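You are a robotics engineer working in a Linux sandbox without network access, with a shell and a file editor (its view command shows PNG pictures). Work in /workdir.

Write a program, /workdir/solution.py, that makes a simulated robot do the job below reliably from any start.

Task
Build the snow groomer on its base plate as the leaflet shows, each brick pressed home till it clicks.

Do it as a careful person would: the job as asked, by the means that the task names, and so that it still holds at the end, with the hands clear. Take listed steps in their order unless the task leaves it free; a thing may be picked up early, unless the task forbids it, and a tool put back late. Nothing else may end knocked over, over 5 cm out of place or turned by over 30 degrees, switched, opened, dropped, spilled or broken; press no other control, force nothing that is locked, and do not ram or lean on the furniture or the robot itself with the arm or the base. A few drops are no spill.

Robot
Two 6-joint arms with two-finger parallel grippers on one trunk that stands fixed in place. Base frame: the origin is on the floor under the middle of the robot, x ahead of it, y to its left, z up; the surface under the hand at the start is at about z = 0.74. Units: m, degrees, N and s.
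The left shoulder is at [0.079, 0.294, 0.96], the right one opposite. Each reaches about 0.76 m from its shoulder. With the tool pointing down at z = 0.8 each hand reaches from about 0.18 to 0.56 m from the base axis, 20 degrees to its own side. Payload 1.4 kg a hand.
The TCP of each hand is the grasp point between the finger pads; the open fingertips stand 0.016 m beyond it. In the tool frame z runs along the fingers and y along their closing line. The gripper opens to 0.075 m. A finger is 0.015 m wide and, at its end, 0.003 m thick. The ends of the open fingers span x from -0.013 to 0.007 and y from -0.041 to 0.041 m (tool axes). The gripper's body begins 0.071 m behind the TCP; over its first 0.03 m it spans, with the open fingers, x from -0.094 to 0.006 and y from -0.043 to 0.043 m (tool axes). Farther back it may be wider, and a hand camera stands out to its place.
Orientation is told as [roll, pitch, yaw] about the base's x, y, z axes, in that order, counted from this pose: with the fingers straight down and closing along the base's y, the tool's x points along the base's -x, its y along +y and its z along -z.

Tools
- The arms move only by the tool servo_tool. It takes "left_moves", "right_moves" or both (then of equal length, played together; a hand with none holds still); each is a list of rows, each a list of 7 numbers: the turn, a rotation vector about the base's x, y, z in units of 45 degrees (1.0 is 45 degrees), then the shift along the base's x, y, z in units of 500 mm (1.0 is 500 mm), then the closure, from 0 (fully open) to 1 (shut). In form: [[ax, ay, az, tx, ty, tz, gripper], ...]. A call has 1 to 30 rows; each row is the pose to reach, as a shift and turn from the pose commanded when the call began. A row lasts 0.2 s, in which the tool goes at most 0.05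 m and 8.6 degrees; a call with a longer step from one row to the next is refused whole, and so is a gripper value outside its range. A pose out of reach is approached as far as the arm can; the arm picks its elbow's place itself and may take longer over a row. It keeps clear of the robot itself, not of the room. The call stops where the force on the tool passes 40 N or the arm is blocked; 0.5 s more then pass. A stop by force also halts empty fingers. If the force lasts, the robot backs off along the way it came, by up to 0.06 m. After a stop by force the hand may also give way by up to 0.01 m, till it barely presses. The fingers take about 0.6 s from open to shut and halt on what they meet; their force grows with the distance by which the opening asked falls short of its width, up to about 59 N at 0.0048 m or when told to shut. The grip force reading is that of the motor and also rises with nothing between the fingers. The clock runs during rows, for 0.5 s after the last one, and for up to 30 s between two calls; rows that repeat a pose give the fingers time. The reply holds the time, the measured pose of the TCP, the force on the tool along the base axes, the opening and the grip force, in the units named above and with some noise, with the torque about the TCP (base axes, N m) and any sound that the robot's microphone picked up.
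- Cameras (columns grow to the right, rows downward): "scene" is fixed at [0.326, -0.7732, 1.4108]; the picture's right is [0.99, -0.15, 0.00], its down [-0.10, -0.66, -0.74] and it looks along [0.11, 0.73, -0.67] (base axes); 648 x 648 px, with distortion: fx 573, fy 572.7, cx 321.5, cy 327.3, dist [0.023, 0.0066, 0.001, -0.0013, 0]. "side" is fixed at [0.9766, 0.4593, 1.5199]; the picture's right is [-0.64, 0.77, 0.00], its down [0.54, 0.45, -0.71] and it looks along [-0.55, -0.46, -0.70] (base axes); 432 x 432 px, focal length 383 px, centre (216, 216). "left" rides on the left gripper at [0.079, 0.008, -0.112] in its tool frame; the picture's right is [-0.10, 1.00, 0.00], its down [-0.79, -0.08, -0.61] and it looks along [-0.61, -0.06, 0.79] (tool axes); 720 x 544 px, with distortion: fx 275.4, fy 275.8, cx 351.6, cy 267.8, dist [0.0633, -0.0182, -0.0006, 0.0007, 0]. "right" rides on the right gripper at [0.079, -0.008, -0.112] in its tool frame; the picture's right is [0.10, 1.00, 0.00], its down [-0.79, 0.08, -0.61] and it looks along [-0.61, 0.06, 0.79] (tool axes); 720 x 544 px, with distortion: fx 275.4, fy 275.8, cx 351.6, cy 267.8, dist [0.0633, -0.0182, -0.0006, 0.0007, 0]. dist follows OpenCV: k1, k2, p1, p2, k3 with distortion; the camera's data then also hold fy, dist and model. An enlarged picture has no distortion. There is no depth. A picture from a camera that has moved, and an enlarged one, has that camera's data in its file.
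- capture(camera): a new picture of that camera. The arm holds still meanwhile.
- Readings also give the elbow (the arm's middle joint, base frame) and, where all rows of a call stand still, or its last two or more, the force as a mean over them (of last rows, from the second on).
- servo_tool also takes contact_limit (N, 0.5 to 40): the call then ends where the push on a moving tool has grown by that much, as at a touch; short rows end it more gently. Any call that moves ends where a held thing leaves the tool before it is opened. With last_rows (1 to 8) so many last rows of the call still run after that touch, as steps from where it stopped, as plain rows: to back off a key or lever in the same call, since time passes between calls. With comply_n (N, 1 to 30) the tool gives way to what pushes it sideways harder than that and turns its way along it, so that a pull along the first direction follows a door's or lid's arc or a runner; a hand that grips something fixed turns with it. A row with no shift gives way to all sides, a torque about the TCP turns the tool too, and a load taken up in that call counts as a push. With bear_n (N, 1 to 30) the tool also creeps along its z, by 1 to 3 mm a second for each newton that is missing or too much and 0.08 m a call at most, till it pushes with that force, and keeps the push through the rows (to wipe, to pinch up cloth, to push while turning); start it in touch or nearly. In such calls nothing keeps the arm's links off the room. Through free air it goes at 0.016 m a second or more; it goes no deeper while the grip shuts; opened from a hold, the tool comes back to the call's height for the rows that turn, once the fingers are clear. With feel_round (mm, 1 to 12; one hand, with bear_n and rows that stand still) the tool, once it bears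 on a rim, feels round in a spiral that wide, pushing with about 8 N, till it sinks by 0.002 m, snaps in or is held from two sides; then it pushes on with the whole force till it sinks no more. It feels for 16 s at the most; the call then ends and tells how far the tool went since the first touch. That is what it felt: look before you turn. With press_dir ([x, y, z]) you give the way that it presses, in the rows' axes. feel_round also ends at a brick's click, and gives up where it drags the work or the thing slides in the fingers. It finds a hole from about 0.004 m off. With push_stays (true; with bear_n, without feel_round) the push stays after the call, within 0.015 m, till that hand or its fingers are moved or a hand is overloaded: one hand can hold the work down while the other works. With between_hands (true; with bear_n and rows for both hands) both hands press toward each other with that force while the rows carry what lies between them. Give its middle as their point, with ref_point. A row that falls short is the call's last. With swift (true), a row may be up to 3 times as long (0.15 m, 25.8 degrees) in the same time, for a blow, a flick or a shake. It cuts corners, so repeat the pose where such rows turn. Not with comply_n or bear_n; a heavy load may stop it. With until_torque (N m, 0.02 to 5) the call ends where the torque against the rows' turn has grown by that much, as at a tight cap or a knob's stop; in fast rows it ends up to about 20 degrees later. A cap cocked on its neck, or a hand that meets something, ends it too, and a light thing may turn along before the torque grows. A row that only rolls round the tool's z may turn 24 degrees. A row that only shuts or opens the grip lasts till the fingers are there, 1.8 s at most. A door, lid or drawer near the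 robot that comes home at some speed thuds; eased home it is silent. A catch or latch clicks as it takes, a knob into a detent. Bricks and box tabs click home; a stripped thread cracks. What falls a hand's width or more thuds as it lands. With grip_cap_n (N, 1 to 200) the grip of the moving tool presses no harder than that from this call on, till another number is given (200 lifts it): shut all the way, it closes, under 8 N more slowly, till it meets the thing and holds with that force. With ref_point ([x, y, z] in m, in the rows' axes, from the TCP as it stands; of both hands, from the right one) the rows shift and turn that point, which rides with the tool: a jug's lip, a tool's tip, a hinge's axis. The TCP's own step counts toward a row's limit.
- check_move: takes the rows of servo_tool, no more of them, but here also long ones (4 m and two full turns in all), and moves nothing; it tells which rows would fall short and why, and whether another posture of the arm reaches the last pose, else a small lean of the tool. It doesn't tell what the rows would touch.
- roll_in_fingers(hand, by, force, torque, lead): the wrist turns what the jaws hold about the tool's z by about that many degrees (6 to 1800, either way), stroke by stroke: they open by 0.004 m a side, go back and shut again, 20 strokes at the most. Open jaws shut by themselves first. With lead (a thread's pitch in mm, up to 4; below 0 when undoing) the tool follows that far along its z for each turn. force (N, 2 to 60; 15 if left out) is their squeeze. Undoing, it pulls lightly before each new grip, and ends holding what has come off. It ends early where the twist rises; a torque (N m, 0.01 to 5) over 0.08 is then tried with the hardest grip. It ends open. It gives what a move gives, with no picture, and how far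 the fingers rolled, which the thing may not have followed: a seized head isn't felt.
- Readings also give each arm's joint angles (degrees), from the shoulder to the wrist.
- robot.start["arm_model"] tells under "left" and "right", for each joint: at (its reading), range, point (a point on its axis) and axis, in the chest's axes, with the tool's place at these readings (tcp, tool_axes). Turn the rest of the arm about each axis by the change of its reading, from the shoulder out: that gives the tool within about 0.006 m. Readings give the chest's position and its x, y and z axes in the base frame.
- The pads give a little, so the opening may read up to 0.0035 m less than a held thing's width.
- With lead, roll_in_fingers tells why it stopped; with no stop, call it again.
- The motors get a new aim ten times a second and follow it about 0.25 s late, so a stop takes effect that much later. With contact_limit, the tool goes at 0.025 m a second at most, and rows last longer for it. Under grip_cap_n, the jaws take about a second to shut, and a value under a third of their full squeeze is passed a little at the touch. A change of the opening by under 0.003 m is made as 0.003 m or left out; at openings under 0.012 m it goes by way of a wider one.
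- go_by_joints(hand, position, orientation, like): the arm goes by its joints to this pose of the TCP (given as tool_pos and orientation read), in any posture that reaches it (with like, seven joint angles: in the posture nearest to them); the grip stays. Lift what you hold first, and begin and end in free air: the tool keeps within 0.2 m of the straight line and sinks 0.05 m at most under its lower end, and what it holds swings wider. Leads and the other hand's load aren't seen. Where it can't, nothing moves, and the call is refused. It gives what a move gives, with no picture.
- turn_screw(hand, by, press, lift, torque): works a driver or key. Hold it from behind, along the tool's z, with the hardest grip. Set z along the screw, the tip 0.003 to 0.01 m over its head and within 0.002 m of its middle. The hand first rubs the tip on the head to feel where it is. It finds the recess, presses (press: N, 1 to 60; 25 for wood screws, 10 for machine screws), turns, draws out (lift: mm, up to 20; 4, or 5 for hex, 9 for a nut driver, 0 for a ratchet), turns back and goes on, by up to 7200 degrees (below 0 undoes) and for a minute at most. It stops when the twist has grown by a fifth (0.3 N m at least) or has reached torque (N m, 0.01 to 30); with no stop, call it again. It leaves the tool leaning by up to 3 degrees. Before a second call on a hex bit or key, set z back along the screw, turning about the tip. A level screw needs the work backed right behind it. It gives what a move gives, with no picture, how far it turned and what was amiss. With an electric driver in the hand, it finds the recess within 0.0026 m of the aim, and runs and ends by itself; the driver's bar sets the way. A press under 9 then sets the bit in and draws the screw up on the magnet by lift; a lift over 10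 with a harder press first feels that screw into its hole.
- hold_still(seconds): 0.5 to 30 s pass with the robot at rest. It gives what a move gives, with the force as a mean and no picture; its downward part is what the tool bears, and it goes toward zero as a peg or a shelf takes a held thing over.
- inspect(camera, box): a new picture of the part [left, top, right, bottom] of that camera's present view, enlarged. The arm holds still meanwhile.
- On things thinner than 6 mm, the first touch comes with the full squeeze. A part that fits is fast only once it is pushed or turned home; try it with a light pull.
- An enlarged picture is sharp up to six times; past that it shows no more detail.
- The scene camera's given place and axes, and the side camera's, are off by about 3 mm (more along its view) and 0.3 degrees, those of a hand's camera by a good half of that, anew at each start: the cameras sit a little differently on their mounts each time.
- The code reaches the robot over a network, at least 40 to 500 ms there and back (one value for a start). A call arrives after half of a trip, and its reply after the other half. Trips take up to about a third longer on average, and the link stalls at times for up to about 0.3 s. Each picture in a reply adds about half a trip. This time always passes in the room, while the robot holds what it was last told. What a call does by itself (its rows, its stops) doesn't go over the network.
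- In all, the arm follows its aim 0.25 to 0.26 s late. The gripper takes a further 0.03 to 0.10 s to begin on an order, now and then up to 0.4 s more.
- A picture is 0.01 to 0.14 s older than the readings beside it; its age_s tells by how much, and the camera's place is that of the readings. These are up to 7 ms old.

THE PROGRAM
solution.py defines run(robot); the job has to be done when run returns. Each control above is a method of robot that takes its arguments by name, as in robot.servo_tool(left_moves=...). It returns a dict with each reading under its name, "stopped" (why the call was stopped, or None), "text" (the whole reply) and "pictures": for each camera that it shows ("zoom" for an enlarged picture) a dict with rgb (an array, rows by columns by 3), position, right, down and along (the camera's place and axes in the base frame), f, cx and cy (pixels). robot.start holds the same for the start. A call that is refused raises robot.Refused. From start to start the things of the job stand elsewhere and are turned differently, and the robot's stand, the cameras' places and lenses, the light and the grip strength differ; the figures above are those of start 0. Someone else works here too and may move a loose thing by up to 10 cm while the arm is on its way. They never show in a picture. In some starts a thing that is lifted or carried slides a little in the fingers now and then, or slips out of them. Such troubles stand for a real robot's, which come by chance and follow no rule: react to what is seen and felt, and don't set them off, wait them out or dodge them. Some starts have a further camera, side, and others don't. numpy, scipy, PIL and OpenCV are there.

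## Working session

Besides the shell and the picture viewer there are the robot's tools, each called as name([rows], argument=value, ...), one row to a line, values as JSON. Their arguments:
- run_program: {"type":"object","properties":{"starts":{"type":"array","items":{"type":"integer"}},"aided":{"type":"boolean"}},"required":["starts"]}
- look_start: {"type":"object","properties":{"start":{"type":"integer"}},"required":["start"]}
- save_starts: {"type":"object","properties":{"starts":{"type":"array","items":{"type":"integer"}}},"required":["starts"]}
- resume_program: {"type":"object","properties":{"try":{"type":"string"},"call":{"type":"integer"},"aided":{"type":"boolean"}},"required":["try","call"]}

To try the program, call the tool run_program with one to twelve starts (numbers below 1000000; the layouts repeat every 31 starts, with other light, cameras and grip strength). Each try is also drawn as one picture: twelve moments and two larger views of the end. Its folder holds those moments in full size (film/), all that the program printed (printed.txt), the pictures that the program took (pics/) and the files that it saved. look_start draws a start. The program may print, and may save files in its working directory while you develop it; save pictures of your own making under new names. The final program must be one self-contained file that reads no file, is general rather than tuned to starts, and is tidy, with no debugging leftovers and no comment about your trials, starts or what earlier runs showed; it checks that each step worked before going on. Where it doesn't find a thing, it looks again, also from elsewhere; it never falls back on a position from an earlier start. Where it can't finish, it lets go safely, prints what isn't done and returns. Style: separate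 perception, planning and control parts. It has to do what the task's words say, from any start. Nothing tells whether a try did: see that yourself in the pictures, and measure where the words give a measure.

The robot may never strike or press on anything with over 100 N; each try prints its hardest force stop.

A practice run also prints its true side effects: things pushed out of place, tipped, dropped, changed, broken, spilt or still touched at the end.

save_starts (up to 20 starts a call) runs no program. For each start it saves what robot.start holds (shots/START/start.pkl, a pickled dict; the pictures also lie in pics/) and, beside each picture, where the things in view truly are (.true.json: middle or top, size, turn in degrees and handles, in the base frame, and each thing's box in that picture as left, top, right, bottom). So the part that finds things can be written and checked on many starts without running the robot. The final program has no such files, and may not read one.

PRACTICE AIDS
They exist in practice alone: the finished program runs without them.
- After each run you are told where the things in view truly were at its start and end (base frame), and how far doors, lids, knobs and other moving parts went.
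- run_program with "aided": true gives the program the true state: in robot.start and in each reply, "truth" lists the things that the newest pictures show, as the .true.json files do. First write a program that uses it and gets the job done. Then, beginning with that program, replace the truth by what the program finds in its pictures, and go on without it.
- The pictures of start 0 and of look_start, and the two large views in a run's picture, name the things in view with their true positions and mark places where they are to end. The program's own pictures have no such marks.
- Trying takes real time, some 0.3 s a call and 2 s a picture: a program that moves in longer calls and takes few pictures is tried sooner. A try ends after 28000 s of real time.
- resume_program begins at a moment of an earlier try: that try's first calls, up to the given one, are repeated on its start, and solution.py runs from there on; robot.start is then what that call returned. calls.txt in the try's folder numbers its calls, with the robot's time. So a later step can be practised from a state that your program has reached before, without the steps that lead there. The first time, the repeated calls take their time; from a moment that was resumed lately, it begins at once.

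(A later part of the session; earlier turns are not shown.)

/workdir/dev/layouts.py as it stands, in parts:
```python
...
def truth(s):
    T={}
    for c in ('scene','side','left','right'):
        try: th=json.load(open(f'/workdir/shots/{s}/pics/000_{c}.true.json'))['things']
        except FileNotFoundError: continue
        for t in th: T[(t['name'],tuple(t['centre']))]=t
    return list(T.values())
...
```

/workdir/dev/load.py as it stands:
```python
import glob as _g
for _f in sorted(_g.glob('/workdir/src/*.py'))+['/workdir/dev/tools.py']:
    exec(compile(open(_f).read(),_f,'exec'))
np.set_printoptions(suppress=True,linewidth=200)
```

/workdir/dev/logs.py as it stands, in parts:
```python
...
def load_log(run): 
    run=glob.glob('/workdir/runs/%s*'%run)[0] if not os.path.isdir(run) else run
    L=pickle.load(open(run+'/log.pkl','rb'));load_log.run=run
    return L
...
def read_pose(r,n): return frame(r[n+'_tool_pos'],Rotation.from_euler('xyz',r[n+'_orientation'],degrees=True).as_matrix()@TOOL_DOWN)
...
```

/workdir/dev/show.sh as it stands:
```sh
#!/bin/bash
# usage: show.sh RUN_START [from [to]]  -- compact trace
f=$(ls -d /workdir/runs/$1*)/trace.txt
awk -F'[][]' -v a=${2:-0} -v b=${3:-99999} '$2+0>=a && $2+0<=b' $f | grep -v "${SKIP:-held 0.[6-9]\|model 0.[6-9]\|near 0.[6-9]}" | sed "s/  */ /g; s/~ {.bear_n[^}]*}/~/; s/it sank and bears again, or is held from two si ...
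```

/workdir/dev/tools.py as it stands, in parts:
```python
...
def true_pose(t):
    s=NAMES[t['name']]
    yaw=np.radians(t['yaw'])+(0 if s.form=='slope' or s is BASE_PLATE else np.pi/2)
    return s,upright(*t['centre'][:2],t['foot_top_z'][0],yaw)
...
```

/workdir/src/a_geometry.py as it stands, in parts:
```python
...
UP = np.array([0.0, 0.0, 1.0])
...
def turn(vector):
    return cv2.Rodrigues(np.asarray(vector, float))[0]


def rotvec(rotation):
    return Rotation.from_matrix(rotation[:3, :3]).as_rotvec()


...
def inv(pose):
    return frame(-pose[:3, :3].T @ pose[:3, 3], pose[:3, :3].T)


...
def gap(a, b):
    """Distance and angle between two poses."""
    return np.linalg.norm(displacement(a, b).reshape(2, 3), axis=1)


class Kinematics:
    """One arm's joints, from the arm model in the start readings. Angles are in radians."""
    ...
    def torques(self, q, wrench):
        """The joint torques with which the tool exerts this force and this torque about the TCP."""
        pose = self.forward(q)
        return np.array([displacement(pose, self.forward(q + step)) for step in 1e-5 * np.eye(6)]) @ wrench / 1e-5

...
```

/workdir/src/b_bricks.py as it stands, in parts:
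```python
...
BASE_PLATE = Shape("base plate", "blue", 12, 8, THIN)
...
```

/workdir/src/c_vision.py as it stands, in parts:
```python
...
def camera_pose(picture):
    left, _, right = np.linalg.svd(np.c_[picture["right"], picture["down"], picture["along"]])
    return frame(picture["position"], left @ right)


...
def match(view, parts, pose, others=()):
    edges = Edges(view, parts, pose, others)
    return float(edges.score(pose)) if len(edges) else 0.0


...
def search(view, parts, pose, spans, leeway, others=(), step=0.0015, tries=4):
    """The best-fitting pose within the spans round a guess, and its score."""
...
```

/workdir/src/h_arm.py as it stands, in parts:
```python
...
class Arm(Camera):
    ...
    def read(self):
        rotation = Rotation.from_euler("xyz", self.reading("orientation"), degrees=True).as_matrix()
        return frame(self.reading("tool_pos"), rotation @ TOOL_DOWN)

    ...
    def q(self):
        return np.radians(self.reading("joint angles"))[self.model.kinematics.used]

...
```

View /workdir/runs/021_start70/film.png

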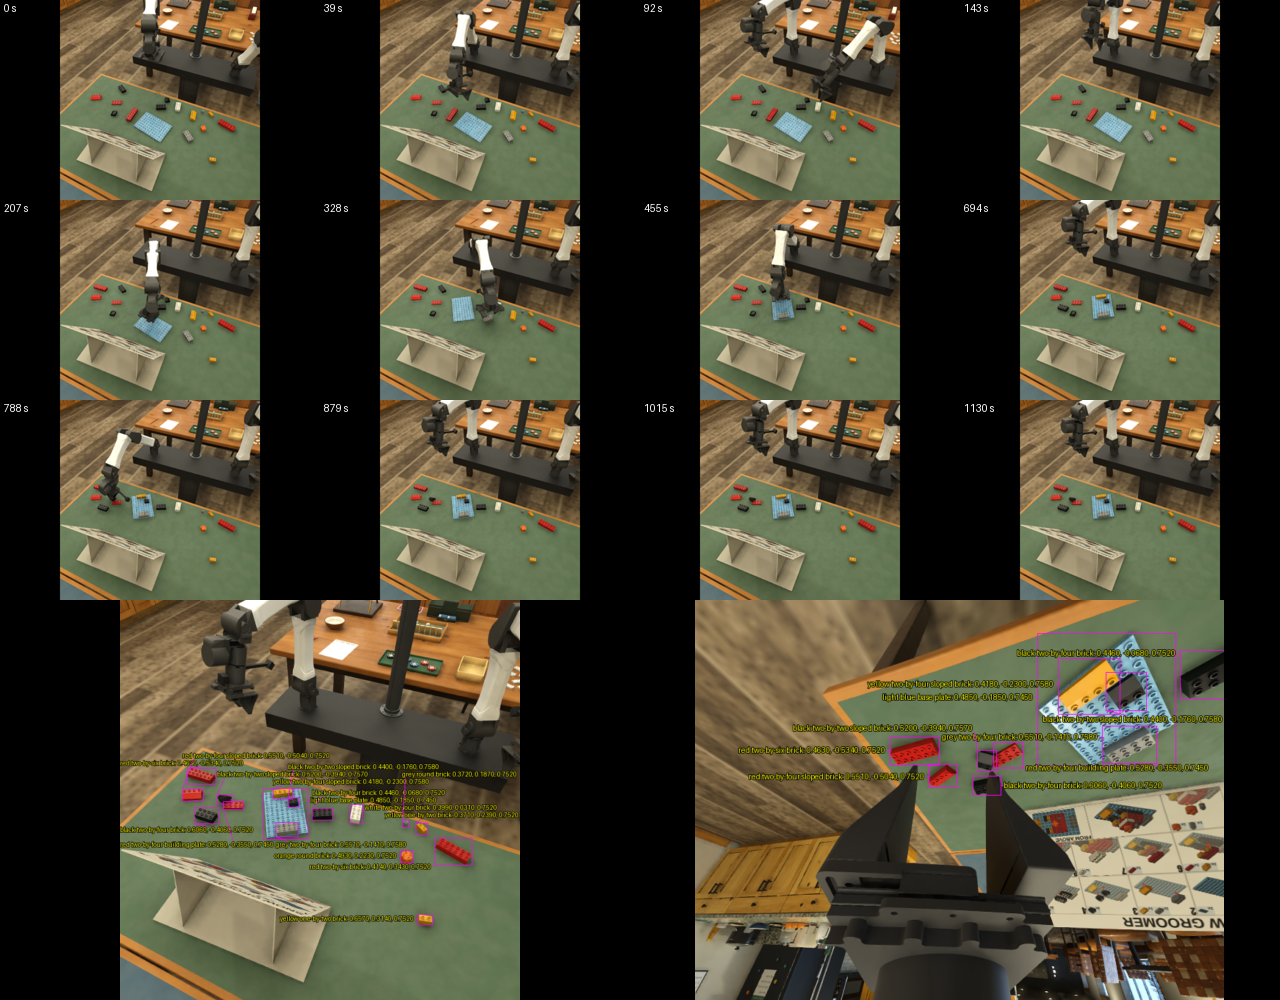

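```bash
cd /workdir; SKIP=zzz W=260 dev/show.sh 021_start70 0 56 | head -40; grep -h "CAL\|scatter" runs/021_*/trace.txt runs/019_*/trace.txt | cut -c1-150
```

```text
[4] model 0.33 -3.0 -1.7 -4.2 0.4 0.7 -2.0
[9] model 0.83 -0.7 1.2 1.6 -0.3 0.1 -0.0
[12] model 0.76 -2.3 2.1 2.4 -0.2 0.0 -0.1
[15] model 0.80 -1.5 1.2 1.8 -0.2 -0.0 -0.1
[18] model 0.76 -1.1 1.5 1.0 -0.2 0.1 -0.1
[21] model 0.83 -0.6 0.8 1.0 -0.2 0.1 -0.1
[24] model 0.81 -1.1 1.7 1.4 -0.1 -0.0 0.0
[30] found red 2x4 slope 0.72/-0.7, red 2x4 plate 0.76/-0.8, white 2x4 0.79/-1.2, white 2x4 0.68/-1.2, black 2x2 slope 0.69/-1.2, red 2x6 0.78/-0.6, black 2x2 slope 0.64/-1.3 | missing 8
[34] model 0.76 5.0 7.0 6.0 -0.5 -0.8 0.7
[37] model 0.75 1.3 2.3 1.7 -0.3 0.0 -0.0
[40] model 0.79 0.3 1.0 1.0 -0.5 0.1 -0.0
[43] model 0.72 0.5 1.6 0.7 -0.2 0.1 0.0
[46] model 0.80 1.0 1.7 1.4 -0.2 -0.1 0.1
[49] model 0.71 0.9 3.2 2.1 -0.3 -0.1 0.0
[55] found red 2x6 0.77/-0.6, yellow 2x4 slope 0.76/-0.4, yellow 1x2 0.77/-0.4, orange round 0.66/-0.4, grey round 0.61/-0.3, white 2x4 0.75/0.3, white 2x4 0.69/-0.2, yellow 1x2 0.76/-0.5 | missing 0
[55] scatter 2.8
[55] CAL right [-3.4, 1.1, 0.2, 9.7, -2.7, -1.9, 0.1, -0.5, -0.3] [1.8, 0.2, 0.6, -3.2, -4.4, -2.4] tips True table 0.7465
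[55] CAL left [2.6, -0.4, -0.4, 2.1, 0.6, -3.1, 0.5, 0.2, 1.6] [-0.7, -0.9, -2.8, -0.6, -1.8, -0.5] tips True table 0.7465
[55] SHADE black [ 0.37 -0.38] -1.25 -1.4 -1.3 -1.2 -0.7
[55] SHADE black [ 0.41 -0.06] -1.24 -1.3 -1.3 -1.3 -1.3 -1.2 -1.2 -1.2 -1.2 -1.2 -1.1 -1.1 -1.1 -1.0
[55] SHADE white [0.37 0.02] 0.31 0.2 0.2 0.3 0.3 0.3 0.3 0.3 0.4
[55] SHADE grey [0.56 0.14] -0.23 -0.2
[55] STEP relay red 2x6 brick right 10/32 cost 4.1 from [ 0.538 -0.206] to [ 0.39 -0.51] t=114
[55]    scatter 2.8
[55] CAL right [-3.4, 1.1, 0.2, 9.7, -2.7, -1.9, 0.1, -0.5, -0.3] [1.8, 0.2, 0.6, -3.2, -4.4, -2.4] tips True table 0.7465
[55] CAL left [2.6, -0.4, -0.4, 2.1, 0.6, -3.1, 0.5, 0.2, 1.6] [-0.7, -0.9, -2.8, -0.6, -1.8, -0.5] tips True table 0.7465
[51]    scatter 2.3
[51] CAL right [0.8, -0.2, 0.6, -1.4, -1.0, -1.5, 0.5, -1.1, -0.8] [-1.5, 2.9, -2.1, -2.5, 1.3, 0.4] tips True table 0.7379
[51] CAL left [-1.8, 0.4, 0.5, 0.6, -0.5, -0.2, 0.6, 1.1, 1.7] [0.0, -0.4, -0.8, -1.2, -2.7, -1.3] tips True table 0.7379
[48]    scatter 2.3
[48] CAL right [0.6, -0.1, 0.5, 0.8, 2.1, -2.5, 0.3, -0.3, 0.2] [2.2, 0.5, 0.3, -0.3, -0.3, -0.5] tips True table 0.7400
[48] CAL left [-0.2, 0.4, 0.1, 0.6, -0.0, 2.0, 0.3, 0.6, 1.3] [-1.1, 0.6, 1.4, -3.9, -0.3, -0.1] tips True table 0.7400
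[54]    scatter 1.8
[54] CAL right [1.9, -0.1, -0.1, -1.4, 2.5, -0.3, 0.6, -1.0, -0.4] [0.8, 0.3, -2.0, 1.5, 2.7, 1.4] tips True table 0.7393
[54] CAL left [-2.0, 0.3, 0.4, 1.0, -1.7, 1.9, 0.3, -0.2, 0.5] [0.6, -0.1, -0.0, 2.1, -2.1, -1.3] tips True table 0.7393
[52]    scatter 1.7
[52] CAL right [2.0, -0.1, -0.1, -4.0, 0.5, 1.3, 0.8, -0.8, -0.1] [0.7, -1.2, 2.5, -3.0, -0.6, -0.6] tips True table 0.7394
[52] CAL left [-1.9, 0.3, 0.3, 0.1, 0.4, -2.0, 0.7, 0.6, 0.2] [-0.5, 2.0, 0.5, -0.2, -4.7, -1.9] tips True table 0.7394
[55]    scatter 1.8
[55] CAL right [-0.2, 0.3, 0.1, 0.8, -0.3, -5.0, 0.4, -0.5, 0.0] [2.4, 1.0, 0.3, -1.3, 1.6, 1.2] tips True table 0.7403
[55] CAL left [-0.3, -0.0, 0.5, -0.2, -1.0, 1.7, 0.4, -0.9, 0.7] [2.6, -0.7, 4.1, 0.9, -8.6, -3.9] tips True table 0.7403
[52]    scatter 1.6
[52] CAL right [0.2, 0.1, 0.4, -0.6, -0.3, -2.1, 0.5, -0.6, -0.1] [2.0, 0.1, 0.3, -2.8, 0.1, -0.4] tips True table 0.7397
[52] CAL left [-0.9, -0.0, 0.9, -0.1, -0.3, 2.4, 0.3, -0.7, 0.7] [-0.8, -3.0, 3.0, -0.3, -3.6, -2.1] tips True table 0.7397
[51]    scatter 1.9
[51] CAL right [1.0, 0.0, 0.1, -3.1, -1.1, 1.2, 0.5, -0.6, 0.0] [-0.1, -1.0, -0.9, -1.5, 2.8, 1.7] tips True table 0.7395
[51] CAL left [-1.4, 0.1, 0.5, 0.1, 1.5, -0.1, 0.4, -0.7, 0.5] [1.3, 0.4, -0.6, 0.2, -5.3, -2.2] tips True table 0.7395
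[51]    scatter 1.9
[51] CAL right [1.2, -0.2, 0.5, -3.6, -2.3, -2.2, 0.8, -0.6, 0.3] [1.6, 0.2, -0.5, -3.0, 3.3, 1.3] tips True table 0.7387
[51] CAL left [-1.7, 0.1, 0.7, 0.9, 1.4, 0.1, 0.2, 1.0, 1.3] [0.2, -0.2, 2.6, 1.2, -1.8, -1.2] tips True table 0.7387
[53]    scatter 2.1
[53] CAL right [1.4, -0.2, 0.3, -2.7, 0.2, -2.0, 0.6, 0.5, 0.9] [0.2, 1.7, -3.0, -0.4, 0.4, -0.3] tips True table 0.7377
[53] CAL left [-1.5, 0.9, 0.4, -0.6, -0.6, -3.9, 0.4, 0.2, 1.2] [0.3, 0.9, -0.8, -3.0, 0.9, 1.3] tips True table 0.7377
[53]    scatter 1.8
[53] CAL right [-0.6, 0.0, -0.1, 3.7, 1.9, 0.8, 0.3, 0.3, 0.9] [0.4, 1.2, -0.6, -3.3, 0.7, -0.2] tips True table 0.7444
[53] CAL left [0.4, 0.4, -0.6, 1.6, -0.7, 0.3, 0.2, 0.2, 1.8] [-3.4, -2.2, 5.2, -1.7, -1.0, -0.4] tips True table 0.7444
[53]    scatter 1.4
[53] CAL right [-0.6, 0.2, -0.2, -1.8, 2.2, 3.9, 0.4, 0.6, 0.7] [2.3, -0.8, -3.2, -0.6, -0.0, 0.2] tips True table 0.7384
[53] CAL left [1.1, -0.2, 0.6, -5.2, 0.2, -0.1, 0.7, -0.9, 0.3] [-0.4, -1.3, -0.9, -3.4, 0.7, 0.8] tips True table 0.7384
[56]    scatter 2.5
[56] CAL right [-1.5, -0.2, 0.9, 0.6, 0.3, -1.4, 0.6, 0.3, 0.7] [-1.5, -0.8, -4.7, -2.9, 0.6, -0.0] tips True table 0.7402
[56] CAL left [0.8, 0.2, 0.3, -1.7, -1.4, 3.9, 0.7, -0.3, 0.0] [1.8, -1.6, 4.3, -3.3, -0.2, -0.2] tips True table 0.7402
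[49]    scatter 1.8
[49] CAL right [0.5, -0.0, 0.1, -1.1, -1.3, 0.7, 0.5, -0.2, 0.3] [1.3, -0.4, 4.9, -1.2, 0.5, 0.3] tips True table 0.7401
[49] CAL left [-0.3, 0.2, 0.4, 0.6, 2.0, -0.9, 0.6, 0.7, 0.7] [0.4, -1.3, 4.7, 2.5, 2.8, 1.8] tips True table 0.7401
```

```bash
cd /workdir; cat dev/layouts.py; python3 - <<'E'
exec(open('/workdir/dev/load.py').read());exec(open('/workdir/dev/logs.py').read())
import sys;sys.path.insert(0,'/workdir/dev');import layouts
for s in (62,63,64,65):
    D=pickle.load(open('data/fits_019_start%d.pkl'%s,'rb'));L=load_log('019_start%d'%s);st=L[0][2]
    t=[x for x in layouts.truth(s%31) if 'base' in x['name']][0];P=true_pose(t)[1];print(s,t['centre'],t['yaw'])
    for d in D:
        if d['who']!='find_plate' or d['i']>56 or d['score']<.6: continue
        n=L[d['i']][1]['camera'];r=L[d['i']][2];told=camera_pose(r['pictures']['zoom'])
        R=[x[2] for x in L[:d['i']+1] if n+'_tool_pos' in x[2]][-1];read=read_pose(R,n)
        inc=inv(d['pose'])@d['fit'];cam=min((P@T@inv(inc) for T in BASE_PLATE.turns),key=lambda c:gap(c,told)[1])
        tool=cam@inv(inv(read)@told);e=inv(read)@tool
        print('  ',n[0],np.round(R[n+'_joint angles']).astype(int)[[0,1,3,4,5,6]],'base',(1e3*(tool-read)[:3,3]).round(1),'tool',(1e3*e[:3,3]).round(1),np.degrees(rotvec(e)).round(1))
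E
```

```text
import pickle,json,numpy as np,cv2
def truth(s):
    T={}
    for c in ('scene','side','left','right'):
        try: th=json.load(open(f'/workdir/shots/{s}/pics/000_{c}.true.json'))['things']
        except FileNotFoundError: continue
        for t in th: T[(t['name'],tuple(t['centre']))]=t
    return list(T.values())
def start(s): return pickle.load(open(f'/workdir/shots/{s}/start.pkl','rb'))
if __name__=='__main__':
    for s in range(31):
        T=truth(s);d=start(s)
        P=np.array([t['centre'][:2] for t in T[1:]]) if 'base' in T[0]['name'] else None
        B=[t for t in T if 'base' not in t['name']];pl=[t for t in T if 'base' in t['name']][0]
        P=np.array([t['centre'][:2] for t in B])
        dl=np.hypot(P[:,0]-.06,P[:,1]-.3);dr=np.hypot(P[:,0]-.06,P[:,1]+.3)
        m=np.minimum(dl,dr);c=pl['centre']
        D=np.linalg.norm(P[:,None]-P[None],axis=2)+np.eye(15)
        print(s,'plate L %.2f R %.2f'%(np.hypot(c[0]-.06,c[1]-.3),np.hypot(c[0]-.06,c[1]+.3)),'far',np.sort(m)[::-1][:5].round(2),'near %.2f'%m.min(),'x %.2f..%.2f y %.2f..%.2f'%(P[:,0].min(),P[:,0].max(),P[:,1].min(),P[:,1].max()),'mind %.3f'%D.min(), 'f',d['pictures']['left']['f'],d['pictures']['left']['rgb'].shape[:2],np.round(d['left_tool_pos'],2),np.round(d['right_tool_pos'],2))
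62 [0.548, -0.017, 0.745] -160.0
   r [  0 -23 110  68  90   0] base [-0.8  2.1  1.3] tool [ 0.2  2.1 -1.5] [-0.2 -0.9 -1.8]
   r [ 44 -52 149  42 106 -72] base [-2.2  3.6  2.5] tool [-4.1 -1.1 -2.4] [ 0.9 -0.5 -1.9]
   r [ 20  15 121   0  91   2] base [-1.7  1.6  2.3] tool [-0.7  2.1 -2.4] [-0.1 -0.5 -2.1]
   r [20 24 76 55 90  2] base [-0.9  1.7  1.1] tool [-0.2  1.9 -1.1] [-0.  -0.6 -1.9]
   r [ -7 -26 126  56  87  26] base [-0.8  1.6  1.8] tool [ 0.9  1.4 -2. ] [-0.6 -0.7 -1.9]
   r [ 17 -52 149  42  74  75] base [-1.2  0.9  2.8] tool [ 1.5  1.6 -2.3] [-1.1 -0.5 -2.2]
   l [  0 -23 110  67  90   0] base [-1.  -2.1 -5.6] tool [ 3.3 -2.1  4.6] [ 0.5  0.5 -3.2]
   l [ 54 -29 128  57  96 -50] base [-1.2  5.1 -8.2] tool [ 6.1 -5.1  5.7] [ 0.8  0.7 -2.5]
   l [21 24 75 55 91 -3] base [-2.   0.1 -5.4] tool [ 4.  -0.9  4.1] [ 0.2  0.8 -2.8]
   l [ 21 -17 127  25  90  -2] base [-1.2 -0.3 -7.6] tool [ 6.1 -1.   4.6] [ 0.3  0.8 -2.7]
   l [ 37  14 122  -2  88  25] base [-0.5  2.6 -7. ] tool [5.  4.4 3.5] [-0.5  0.9 -2.6]
   l [ 18 -52 148  39  75  71] base [ 1.8 -1.5 -3.8] tool [0.1 1.2 4.4] [-0.2  0.  -2.8]
63 [0.447, -0.015, 0.745] 5.0
   r [  0 -23 110  68  90   0] base [-6.4  2.5  6.4] tool [ 3.1  2.5 -8.5] [-0.8 -3.7  2. ]
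   r [ 47  14  90  74  92 -54] base [-8.3  7.8  0.8] tool [-9.2  6.7 -1.1] [ 1.9 -2.8  2.4]
   r [ 53 -28 129  58  96 -50] base [-11.6   9.5   4.3] tool [-12.4   7.7  -5.5] [ 1.8 -2.7  2.3]
   r [ 46  -9 147   0  95 -27] base [-9.7  7.5  8. ] tool [-9.   8.3 -8.1] [ 0.7 -3.2  2. ]
   r [ 36  -2 108  51  90  25] base [-7.9  8.3  5.4] tool [ 4.2 10.7 -5.5] [-2.1 -2.8  1.8]
   r [ 17 -52 149  43  75  72] base [-8.9  4.7 13. ] tool [  9.3   6.  -12.2] [-4.1 -0.8  0.7]
   l [  0 -23 110  68  90   0] base [-0.6  2.6 -0. ] tool [ 0.6  2.6 -0.2] [-0.6  0.3  0.4]
   l [ 54 -31 130  56  95 -48] base [ 2.4  6.2 -0.3] tool [ 6.4  1.4 -0.8] [-0.3  1.5  0.8]
   l [ 45  27  97  32  90 -28] base [-0.9  4.1 -1.4] tool [ 4.4  0.3 -0.2] [-0.7  1.3  0.9]
   l [ 47  -7 146  -4  92 -26] base [ 1.2  6.6 -2.8] tool [ 6.7  2.8 -0.6] [-0.4  1.2  0.8]
   l [ 15 -26 126  55  87  24] base [-0.5  3.  -0.7] tool [ 0.2  3.1 -0. ] [-1.  -0.1  0.7]
   l [ 19 -52 149  40  73  74] base [ 1.1  4.1 -1.8] tool [-3.8  2.6 -0.1] [-0.6 -1.   0.5]
64 [0.58, -0.097, 0.745] 24.0
   r [  0 -23 109  69  90   0] base [-1.8  2.2  6.9] tool [-1.2  2.2 -7.1] [-2.2 -4.2 -1.6]
   r [ 26  16  93  50  93 -84] base [-4.3  4.5  6.4] tool [-5.6  0.1 -7. ] [ 3.2 -2.3 -1.5]
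   r [ 43 -50 149  42 108 -73] base [-9.8  7.7  8.5] tool [-10.   -1.  -11.3] [ 3.  -3.3 -0.7]
   r [ 20  16 120   3  92   2] base [-5.4  3.6 10.1] tool [ -3.6   5.  -10.3] [-2.1 -3.6 -2. ]
   r [ -3 -52 149  44  76  75] base [-6.   1.4 15.6] tool [  3.3   6.2 -15.2] [-5.   0.5 -3.1]
   r [13  9 95 75 91 85] base [-0.3  4.4  6. ] tool [ 4.2  1.1 -6.1] [-4.2  1.6 -1.3]
   l [  0 -23 110  67  90   0] base [-1.  -0.1 -5.4] tool [ 3.3 -0.1  4.5] [-0.9  2.  -0.3]
   l [ 54 -32 129  57  95 -48] base [ 3.8  5.2 -7.2] tool [7.5 0.  6.1] [0.6 2.7 0.3]
   l [ 45  23  78  52  90 -28] base [ 2.4  3.8 -7.2] tool [5.6 1.8 6.1] [-0.2  2.9  0.4]
   l [ 18  -2 107  48  87  26] base [ 0.2  2.4 -6.6] tool [2.1 3.9 5.5] [-2.1  1.5 -0. ]
   l [ 20 -53 148  39  73  74] base [  3.9   2.4 -11.5] tool [-4.4  7.7  8.7] [-2.5 -0.6 -0.5]
65 [0.432, -0.115, 0.745] 111.0
   r [  0 -23 110  68  90   0] base [-3.2  0.5  8.9] tool [-0.9  0.6 -9.4] [-0. -3. -2.]
   r [ 38 -48 145  42 102 -47] base [-5.   5.5 12.2] tool [ -8.9  -1.8 -11. ] [ 2.1 -1.5 -1.6]
   r [ 21  -8 146   0  92   3] base [-4.3  2.7 11. ] tool [ -4.9   4.  -10.3] [ 0.1 -2.7 -2.3]
   r [ 10 -42 164  16  83  26] base [-4.6  1.1  9.6] tool [-1.6  4.2 -9.7] [-1.1 -2.7 -2.7]
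   r [ 36  -1 108  52  88  29] base [-3.3  4.5  6.9] tool [ 0.6  6.3 -6.3] [-0.9 -2.5 -2.2]
   r [  7 -28 128  58  85  51] base [-3.9  2.5  8.2] tool [ 3.1  2.2 -8.6] [-2.2 -2.  -2.5]
   l [  0 -23 110  67  90   0] base [ 0.5 -0.1  0.7] tool [-0.8 -0.1 -0.4] [0.7 0.5 3.2]
   l [ 63 -53 149  41 106 -70] base [ 2.8 -1.1 -0.8] tool [0.9 1.5 2.6] [ 0.8 -0.   4.2]
   l [ 51 -20 134  22  98 -50] base [ 2.5  0.3 -2.1] tool [1.7 0.7 2.8] [1.  0.4 4.3]
   l [ 42  -9 146  -2  92   4] base [ 1.9  5.4 -2.9] tool [3.2 5.5 0.5] [0.1 1.  4. ]
   l [ 25 -49 146  39  80  52] base [-0.8  2.8 -4.1] tool [0.7 4.8 1.1] [-0.7  0.6  3.7]
   l [ 34   1 129  24  86  57] base [-0.3  7.  -1.2] tool [-2.4  6.6 -1. ] [-0.9  0.5  3.3]
```

```bash
cd /workdir; cat > dev/stats.py <<'E'
# per-brick summary of insertions: offset before each landing, f = feel, numbers = force asked at the click
import sys,glob,re
tot=[]
for f in sorted(glob.glob('/workdir/runs/%s*/trace.txt'%sys.argv[1])):
    out=[];cur=None;off=None;landed=False;ask=None;pend=''
    for l in open(f):
        if 'STEP' in l or 'FINISH' in l:
            if cur is not None: out.append(cur)
            m=re.search(r'STEP BUILD (\w+) (\S+) (\w+).* (left|right) (\S+)',l);cur=m and '%s%s%s%s%s:'%(m[1][:2],m[2][:3],m[3][0],m[4][0].upper(),m[5].split('/')[0]);landed=False
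        if cur is None: continue
        m=re.search(r'\sE(w?) .*off ([\d.]+)',l)
        if m: off=float(m[2])
        if ' ~ ' in l: pend+='*'*l.count('click')+'P'*l.count('pop')+'S'*('passed its limit' in l)
        m=re.search(r'press (\d+) F \S+ \S+ (\S+)',l)
        if m:
            if m[1]=='18' and not landed: cur+=' %.1f'%off;landed=True
            if int(m[1])<4: landed=False
            if pend: cur+='(%s)%s'%(m[1],pend);pend=''
        if ' feel ' in l: cur+='f'+pend;pend=''
        if 'TAMP' in l: cur+=' T';landed=True
        if 'MISHAP' in l: cur+=' !'
    print(f.split('/')[-2][4:],' | '.join(out))
E
python3 dev/stats.py 021
```

```text
start70 gr2x4bR0: ! | gr2x4bR-10: ! | gr2x4bR20: 0.5(30)* | ye2x4sR0: 1.1f(46)*S | bl2x2sR0: 0.5f(46)S T(30)* | bl2x2sR0: ! | bl2x2sR-10: ! | bl2x2sR0: ! | bl2x2sR10: ! | bl2x2sR10: ! | bl2x2sR20: ! | bl2x2sR10: ! | bl2x2sR20: ! | bl2x2sR10: !
start71 gr2x4bR0: 1.1f(46)*S | ye2x4sR10: 1.9f(30)* | bl2x2sR0: 0.4f**P | bl2x2sR-10: 2.5f 0.8f 0.8f(46)S T(30)* | bl2x4bR0: 0.7f(46)S T(18)* | bl2x4bR0: 1.4f(46)S(2)*P T(18)* | ye1x2bR0: 1.5f 0.5f(30)*(3)P T(2)* | ye1x2bR0: 0.8f* | re2x6bR0: 0.9(30)* | re2x6bR0: 0.7(30)* | wh2x4bR0: 1.0f(30)* | re2x4pR0: 0.6(30)* | re2x4sR0: 0.4f 3.5f 1.1f(18)* | grroubR0: 1.0(46)* | orroubR20: 0.9(18)*
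start81 gr2x4bR0: 0.9f(46)S T(30)* | ye2x4sR0: 0.7(30)* | bl2x2sR-10: 0.9f*P(18)*P(30)*P(46)S T(30)* | bl2x2sR0: 0.9(18)* | bl2x4bR0: 0.5(30)* | bl2x4bR0: 0.9(30)* | ye1x2bR0: 1.0f* | ye1x2bR0: 0.3(18)* | re2x6bR20: 0.8(36)* | re2x6bR0: 0.3(30)* | wh2x4bR0: 0.8(30)* | re2x4pR10: 0.8(30)* | re2x4sR0: 0.5(30)* | grroubR0: 0.9f(30)* | orroubR0: 0.9(18)*
start85 gr2x4bL0: ! | gr2x4bL10: 0.4(30)* | ye2x4sL0: 0.8(30)* | bl2x2sL0: 0.8f* | bl2x2sL0: 0.5f(46)S T(30)* | bl2x4bL-10: 0.9(30)* | bl2x4bL0: 0.8f(46)S T(18)* | ye1x2bL0: 1.7f* | ye1x2bL0: 1.7f 1.0f*(2)*P | re2x6bL0: 0.5(30)* | re2x6bL0: 0.5(30)* | wh2x4bL0: 0.6f(30)* | re2x4pL0: 0.1(30)* | re2x4sL-10: 0.7(30)* | grroubL0: 0.7f 0.8f 0.2(18)* | orroubL0: 0.2(18)*
start86 gr2x4bL0: 0.9(36)* ! !
start91 gr2x4bR-10: 1.1(30)* | ye2x4sR0: 0.7f(46)S T(2)* | bl2x2sR0: 0.6(30)* | bl2x2sR0: 0.9f*P(36)*(2)P T(30)* | bl2x4bR0: 0.6f(46)S T(30)* | bl2x4bR-10: 1.0(30)* | ye1x2bR-10: 0.1f 0.8(18)* | ye1x2bR-10: 0.5(18)* | re2x6bR0: 1.0f(46)S T(18)* | re2x6bR-10: 0.2(30)* | wh2x4bR0: 0.5(30)* | re2x4pR0: 0.7(30)* | re2x4sR0: 1.1(30)* | grroubR0: 0.5(46)S T ! ! !
```

```bash
cd /workdir; grep -n "STEP\|MISHAP\|STRAY" runs/021_start91/trace.txt | tail -7 | cut -c1-140; n=$(grep "STEP BUILD grey round" runs/021_start91/trace.txt | head -1 | tr -d '[' | cut -d']' -f1); SKIP="held 0.[7-9]\|model 0.[6-9]" dev/show.sh 021_start91 $n | head -70
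```

```text
397:[683] STEP BUILD red 2x4 slope right 0/64 cost 0.8 from [0.43  0.069] to [-0.032  0.   ] t=1318
418:[719] STEP relay grey round brick left 0/16 cost 3.4 from [0.455 0.158] to [0.41 0.07] t=1382
423:[736] STEP BUILD grey round brick right 0/16 cost 0.2 from [0.41  0.069] to [-0.024 -0.024] t=1416
451:[774] MISHAP the grey round brick isn't in its seat
452:[776] STRAY grey round brick ('0.70', '4.0 0.5 -9.0 -0.6 -0.6 -20.0')
455:[780] MISHAP no way on is seen
458:[784] MISHAP no way on is seen
[736] STEP BUILD grey round brick right 0/16 cost 0.2 from [0.41 0.069] to [-0.024 -0.024] t=1416
[739] near 0.83 0.1 7.2 0.2 -0.1 0.2 3.3
[741] near 0.76 -2.7 -0.3 0.3 -0.1 -0.0 -8.3
[743] shut 14.8 -0.0 0.2 2.2 0.6 -0.0 -0.8
[745] held 0.69 0.2 0.4 -1.1 -0.6 -0.3 0.0
[748] held 0.61 1.0 0.2 -3.4 -0.1 3.8 0.0
[748] Ew -1.2 -0.7 20.9 0.1 3.5 0.4 off 1.37 s 0.61 0.71 F 2.6 1.7 -0.5
[750] held 0.63 -0.3 -0.1 0.9 -0.3 -0.7 -0.0
[750] E -5.3 -0.9 9.6 -0.2 -0.2 -0.3 off 5.36 s 0.63 0.74 F 0.2 0.2 -1.0
[752] E -3.9 -0.4 9.9 -0.5 -0.5 -0.1 off 3.96 s 0.62 0.74 F 3.3 0.5 -0.2
[754] E 0.2 -0.5 10.7 -0.3 -0.6 0.2 off 0.52 s 0.65 0.73 F -2.6 -1.5 0.2
[756] press 18 F 1.2 0.0 18.6 T 0.09 -0.05 -0.04
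[757] press 30 F -0.1 0.8 27.2 T 0.04 -0.12 0.01
[758] E 0.3 1.3 1.3 0.1 0.1 0.3 off 1.39 s 0.65 0.74 F -0.1 0.8 27.2
[759] press 36 F -2.4 -0.8 31.6 T 0.03 -0.19 0.0
[760] ~ {} the force on the tool passed its limit at 42 N (the readings are from after the stop)
[760] press 46 F -1.4 0.0 13.9 T 0.08 -0.05 -0.03
[761] press 2 F -1.0 0.1 1.4 T -0.03 -0.02 0.02
[765] DONE short 1 q [ 17. 39. 77. 64. 89. -68.]
[765] TAMP right [-24. -24. 103.] 0/0t
[771] press 18 F 2.4 1.2 11.8 T 0.07 0.02 -0.01
[772] press 2 F 1.0 -0.4 1.0 T 0.01 -0.02 0.01
[773] short 1
[774] seat grey round brick -4.9 -0.4 -8.0 -0.4 0.0 -6.9
[774] MISHAP the grey round brick isn't in its seat
[776] STRAY grey round brick ('0.70', '4.0 0.5 -9.0 -0.6 -0.6 -20.0')
[778] found | missing 0
[780] near 0.50 -7.9 18.1 -0.2 -0.0 -0.0 -0.0
[780] MISHAP no way on is seen
[782] found | missing 0
[784] near 0.48 6.7 -14.6 -0.2 -0.1 -0.1 -0.0
[784] MISHAP no way on is seen
[785] FINISH built 13 home 13 t=1522 plate 445.8 -186.8 740.3 0.0 0.0 88.8
[785] END cpu 212 MB 496
```

```bash
cd /workdir; for s in 85 91 71 81; do grep -B9 -A3 "passed its limit" runs/021_start$s/trace.txt | grep " E \|press 3\|press 4\|press 18\|feel\|--" | sed 's/  */ /g; s/| off/off/; s/ sc .*F/ F/' | cut -c1-90 | head -${N:-14}; echo; done; grep -A14 "STEP BUILD grey round" runs/021_start{85,71,81}/trace.txt runs/019_start6{2,3,5}/trace.txt -h | grep "held\|STEP" | cut -c1-60
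```

```text
[279] ~ {'bear_n': 15, 'feel_round': 8} the left tool went since the first touch: [0.0012,
[279] feel F 4.8 -1.7 10.3 dt 16.8
[281] E 0.2 -0.0 1.0 2.0 -1.8 -0.1 off 0.16 F 4.8 -1.7 10.3
[282] press 18 F 4.8 -0.4 17.9 T 0.09 0.35 0.04
[283] press 30 F 3.8 -0.2 26.6 T 0.17 0.23 0.08
[284] E 0.2 -0.0 0.6 1.9 -0.9 -0.2 off 0.22 F 3.8 -0.2 26.6
[285] press 36 F 6.4 -0.8 36.9 T -0.04 0.3 0.03
[286] press 46 F 0.6 -0.8 16.0 T -0.29 0.13 0.04
--
[371] ~ {'bear_n': 15, 'feel_round': 8} the left tool went since the first touch: [-0.0005
[371] feel F -1.2 -3.2 8.8 dt 16.9
[373] E 0.0 -0.1 0.7 -0.5 -2.5 -0.0 off 0.10 F -1.2 -3.2 8.8
[374] press 18 F 0.8 -3.7 21.0 T -0.05 0.05 0.07
[375] press 30 F 4.3 -2.9 26.4 T 0.08 0.4 0.06

[194] feel F -0.2 -2.2 7.9 dt 17.0
[196] E 0.2 -0.0 0.7 -0.7 -1.6 -0.0 off 0.19 F -0.2 -2.2 7.9
[197] press 18 F 3.8 0.6 20.4 T -0.14 0.61 0.01
[198] press 30 F 7.7 1.3 29.0 T -0.21 0.72 -0.08
[199] E 0.2 -0.0 0.5 -0.5 -1.1 -0.1 off 0.23 F 7.7 1.3 29.0
[200] press 36 F 6.9 2.5 35.6 T -0.06 0.25 -0.04
[201] press 46 F 1.7 -1.0 14.6 T 0.34 0.75 -0.08
--
[329] ~ {'bear_n': 15, 'feel_round': 8} the right tool went since the first touch: [0.0033
[329] feel F -4.5 1.0 9.1 dt 17.1
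[331] E 0.1 0.3 1.3 2.6 1.3 -0.2 off 0.36 F -4.5 1.0 9.1
[332] press 18 F -0.2 3.8 20.9 T -0.14 -0.03 -0.06
[333] press 30 F -2.1 2.4 27.6 T -0.21 -0.04 0.03
[334] E 0.0 0.3 1.0 2.2 1.1 -0.1 off 0.35 F -2.1 2.4 27.6

[136] feel F -0.2 1.2 9.4 dt 16.8
[138] E 0.1 -0.1 1.9 -3.4 -0.1 -0.2 off 0.22 F -0.2 1.2 9.4
[139] press 18 F 2.1 2.0 19.0 T 0.04 -0.1 0.05
[140] press 30 F -1.8 0.5 29.2 T 0.09 -0.3 0.02
[141] E 0.1 -0.1 1.4 -2.8 -0.2 -0.1 off 0.18 F -1.8 0.5 29.2
[142] press 36 F -3.6 -0.2 32.4 T 0.21 -0.31 -0.03
[143] press 46 F -1.6 -0.4 11.8 T 0.1 -0.63 0.09
--
[284] E -0.3 0.1 -0.5 2.1 -0.1 -0.1 off 0.30 F 4.5 0.7 10.4
[285] press 18 F 2.2 0.3 18.4 T 0.07 0.07 -0.08
[286] press 30 F 1.5 0.5 27.2 T -0.08 0.01 -0.06
[287] E -0.4 -0.0 -0.6 1.9 -0.0 0.2 off 0.38 F 1.5 0.5 27.2
[288] press 36 F 5.3 1.3 35.8 T -0.3 0.27 -0.15
[289] press 46 F -1.7 0.2 11.4 T 0.07 0.02 -0.02

[145] ~ {'bear_n': 15, 'feel_round': 8} the right tool went since the first touch: [-0.004
[145] feel F 0.0 -1.6 6.5 dt 16.8
[147] E 0.0 0.1 1.9 3.3 -0.3 0.1 off 0.16 F 0.0 -1.6 6.5
[148] press 18 F 2.0 -1.7 21.8 T 0.1 -0.01 -0.05
[149] press 30 F 0.7 -1.3 28.8 T 0.08 -0.13 0.01
[150] E -0.0 0.1 1.5 2.7 0.1 0.1 off 0.15 F 0.7 -1.3 28.8
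[151] press 36 F -1.4 -1.8 31.5 T 0.09 -0.19 -0.03
[152] press 46 F -2.8 -1.6 12.5 T 0.46 -0.58 0.04
--
[219] E -0.0 -0.0 0.1 0.3 -0.5 0.3 off 0.09 F -2.2 -1.1 1.8
[220] press 18 F 1.2 -0.5 20.2 T 0.03 0.27 -0.09
[221] press 30 F 5.1 0.5 26.2 T -0.01 0.45 -0.08
[222] E -0.0 0.0 0.2 0.6 -0.5 0.2 off 0.07 F 5.1 0.5 26.2
[223] press 36 F 5.8 -0.3 35.3 T 0.05 0.35 -0.09

[680] STEP BUILD grey round brick left 0/16 cost 0.2 from [0
[689]    held 0.60 -0.1 -0.2 -0.8 0.1 0.3 -0.0
[802] STEP BUILD grey round brick right 0/16 cost 0.2 from [
[811]    held 0.65 1.7 0.4 -1.8 0.2 -0.5 -0.0
[813]    held 0.57 1.5 0.6 -3.9 1.1 2.9 0.0
[632] STEP BUILD grey round brick right 0/16 cost 0.3 from [
[643]    held 0.47 3.1 0.8 -3.8 -0.2 1.7 0.3
[646]    held 0.58 -0.8 -0.4 0.8 -0.2 -0.3 0.0
[648]    held 0.57 -0.4 -0.0 1.0 -0.4 -0.8 -0.0
[654]    held 0.56 -0.5 -0.1 1.0 0.0 -0.2 0.0
[604] STEP BUILD grey round brick left 0/16 cost 0.3 from [0
[615]    held 0.58 0.2 -0.4 -1.4 -0.1 0.4 -0.1
[617]    held 0.55 -0.3 0.1 0.1 0.1 -0.0 -0.0
[905] STEP BUILD grey round brick left -10/16 cost 2.0 from 
[915]    held 0.68 0.8 1.0 -1.7 -0.1 0.1 0.1
[920]    held 0.70 -0.2 -0.1 1.1 0.3 -0.2 -0.0
[562] STEP BUILD grey round brick right 0/16 cost 0.2 from [
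[570]    held 0.58 -0.5 0.7 -0.8 0.1 -0.1 -0.0
[574]    held 0.53 0.0 -0.2 0.7 0.3 0.1 -0.0
[580]    held 0.69 -0.1 3.4 -0.5 10.5 0.0 -0.0
```

```bash
cd /workdir; for s in 021_start85 021_start81 021_start71; do n=$(grep "STEP BUILD grey round" runs/$s/trace.txt | head -1 | tr -d '[' | cut -d']' -f1); SKIP="model\|near\|press [1-9] \|press 18\|~" dev/show.sh $s $n | sed '/DONE/q' | sed 's/ F .* T .*//; s/ F .*//' | tr '\n' ';' | cut -c1-1100; echo; done
cat > /tmp/reg.py <<'E'
exec(open('/workdir/dev/load.py').read());exec(open('/workdir/dev/logs.py').read())
import re
X=[];Y=[];Z=[]
for run in glob.glob('/workdir/runs/021_*'):
    L=load_log(run);st=L[0][2];K={n:Kinematics(st['arm_model'][n],np.array(st['chest position'])) for n in('left','right')}
    for l in open(run+'/trace.txt'):
        m=re.match(r'\[(\d+)\]\s+press (\d+)',l)
        if not m or m[2] not in('18','30','36'): continue
        i=int(m[1]);nm,a,r=L[i];n='left' if 'left_moves' in a else 'right';p=[x[2] for x in L[:i] if n+'_tool_pos' in x[2]][-1]
        if r['stopped'] or r.get('heard'): continue
        k=K[n];q=np.radians(p[n+'_joint angles'])[k.used];q1=np.radians(r[n+'_joint angles'])[k.used]
        W0=-np.r_[p[n+'_contact_force'],p[n+'_wrist_torque']];W1=-np.r_[r[n+'_contact_force'],r[n+'_wrist_torque']]
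        want=np.r_[0,0,-int(m[2])-min(W0[2],0),-.8*W0[3:]]
        az=q[0];B=turn(UP*-az);dW=W1-W0
        X.append(k.torques(q,want));Y.append(k.torques(q,dW));Z.append(np.r_[want[2],B@want[3:],B@dW[:3],B@dW[3:],int(m[2]),np.degrees(q[5])])
X,Y,Z=map(np.array,(X,Y,Z));print(len(X))
for j in range(6): print(j,'gain %.2f'%(X[:,j]@Y[:,j]/(X[:,j]@X[:,j])),'rms want %.2f resid %.2f'%(np.sqrt((X[:,j]**2).mean()),np.std(Y[:,j]-X[:,j]*(X[:,j]@Y[:,j]/(X[:,j]@X[:,j])))))
for f in (18,30,36):
    z=Z[Z[:,10]==f];print(f,len(z),'wantFz %.1f'%z[:,0].mean(),'dF(r,t,z)',z[:,4:7].mean(0).round(1),z[:,4:7].std(0).round(1),'dT-want',(z[:,7:10]-z[:,1:4]).mean(0).round(2),(z[:,7:10]-z[:,1:4]).std(0).round(2))
E
python3 /tmp/reg.py
```

```text
[680] DONE short 0 q [-8. 41. 81. 57. 82. 92.];

[632] STEP BUILD grey round brick right 0/16 cost 0.3 from [0.451 0.05 ] to [-0.024 -0.024] t=1034;[641] shut 14.5 -0.7 0.2 -0.2 0.5 0.1 -0.0;[643] held 0.47 3.1 0.8 -3.8 -0.2 1.7 0.3;[646] held 0.58 -0.8 -0.4 0.8 -0.2 -0.3 0.0;[646] Ew -4.3 -3.2 25.0 -0.2 -0.7 0.0 off 5.35 s 0.58 0.74;[648] held 0.57 -0.4 -0.0 1.0 -0.4 -0.8 -0.0;[648] E -1.5 0.4 10.9 -0.2 -1.3 -0.2 off 1.54 s 0.57 0.71;[650] E 0.9 0.0 9.0 -0.0 -1.0 -0.2 off 0.91 s 0.60 0.72;[653] press 30;[654] held 0.56 -0.5 -0.1 1.0 0.0 -0.2 0.0;[654] E 0.2 -0.8 4.7 0.6 -0.6 -0.4 off 0.80 s 0.56 0.73;[656] feel;[657] held 0.51 0.2 0.0 -0.7 -0.2 0.4 0.0;[657] Ew 0.1 -0.0 0.1 -0.5 1.7 -0.3 off 0.09 s 0.51 0.73;[658] E -0.0 -0.0 0.5 -0.3 1.4 -0.3 off 0.03 s 0.59 0.72;[660] press 30;[665] DONE short 0 q [-4. 28. 94. 56. 89. 59.];

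[802] STEP BUILD grey round brick right 0/16 cost 0.2 from [0.33 0.129] to [-0.024 -0.024] t=1466;[809] shut 14.4 -0.2 -0.2 0.1 -0.4 -0.0 0.2;[811] held 0.65 1.7 0.4 -1.8 0.2 -0.5 -0.0;[813] held 0.57 1.5 0.6 -3.9 1.1 2.9 0.0;[813] Ew 0.5 -3.2 19.5 1.6 2.8 -0.3 off 3.19 s 0.57 0.75;[815] E -5.8 -1.4 10.1 -0.3 0.7 0.4 off 6.00 s 0.61 0.75;[817] E -4.0 -0.5 9.5 -0.4 0.4 0.2 off 4.06 s 0.59 0.76;[819] E -2.2 -1.8 7.8 -0.2 -0.1 0.1 off 2.82 s 0.62 0.76;[821] E 0.2 -1.9 7.6 -0.3 -0.0 -0.1 off 1.92 s 0.57 0.75;[823] E 0.3 -1.0 8.3 -0.2 -0.1 -0.1 off 0.99 s 0.65 0.76;[826] press 30;[827] held 0.58 -0.2 -0.0 0.5 0.1 -1.1 -0.0;[827] E 0.3 0.1 1.4 0.6 -1.3 -0.2 off 0.28 s 0.58 0.75;[828] press 36;[829] press 46;[830] press 16;[835] DONE short 0 q [13. 29. 93. 58. 95. 87.];

157
0 gain -0.72 rms want 0.03 resid 0.42
1 gain 0.96 rms want 4.73 resid 1.16
2 gain 1.00 rms want 2.46 resid 1.09
3 gain 0.72 rms want 0.37 resid 0.57
4 gain 0.92 rms want 0.51 resid 0.14
5 gain 0.87 rms want 0.04 resid 0.09
18 90 wantFz -11.9 dF(r,t,z) [ -0.6  -0.1 -12.4] [3.  1.1 3.7] dT-want [-0.   -0.03  0.  ] [0.13 0.19 0.04]
30 52 wantFz -10.5 dF(r,t,z) [-0.1  0.  -8.4] [2.5 1.1 2. ] dT-want [ 0.02 -0.06 -0.  ] [0.13 0.29 0.03]
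36 15 wantFz -8.3 dF(r,t,z) [ 0.  -0.2 -5.3] [2.3 1.1 2.5] dT-want [ 0.04 -0.03  0.  ] [0.13 0.23 0.06]
```

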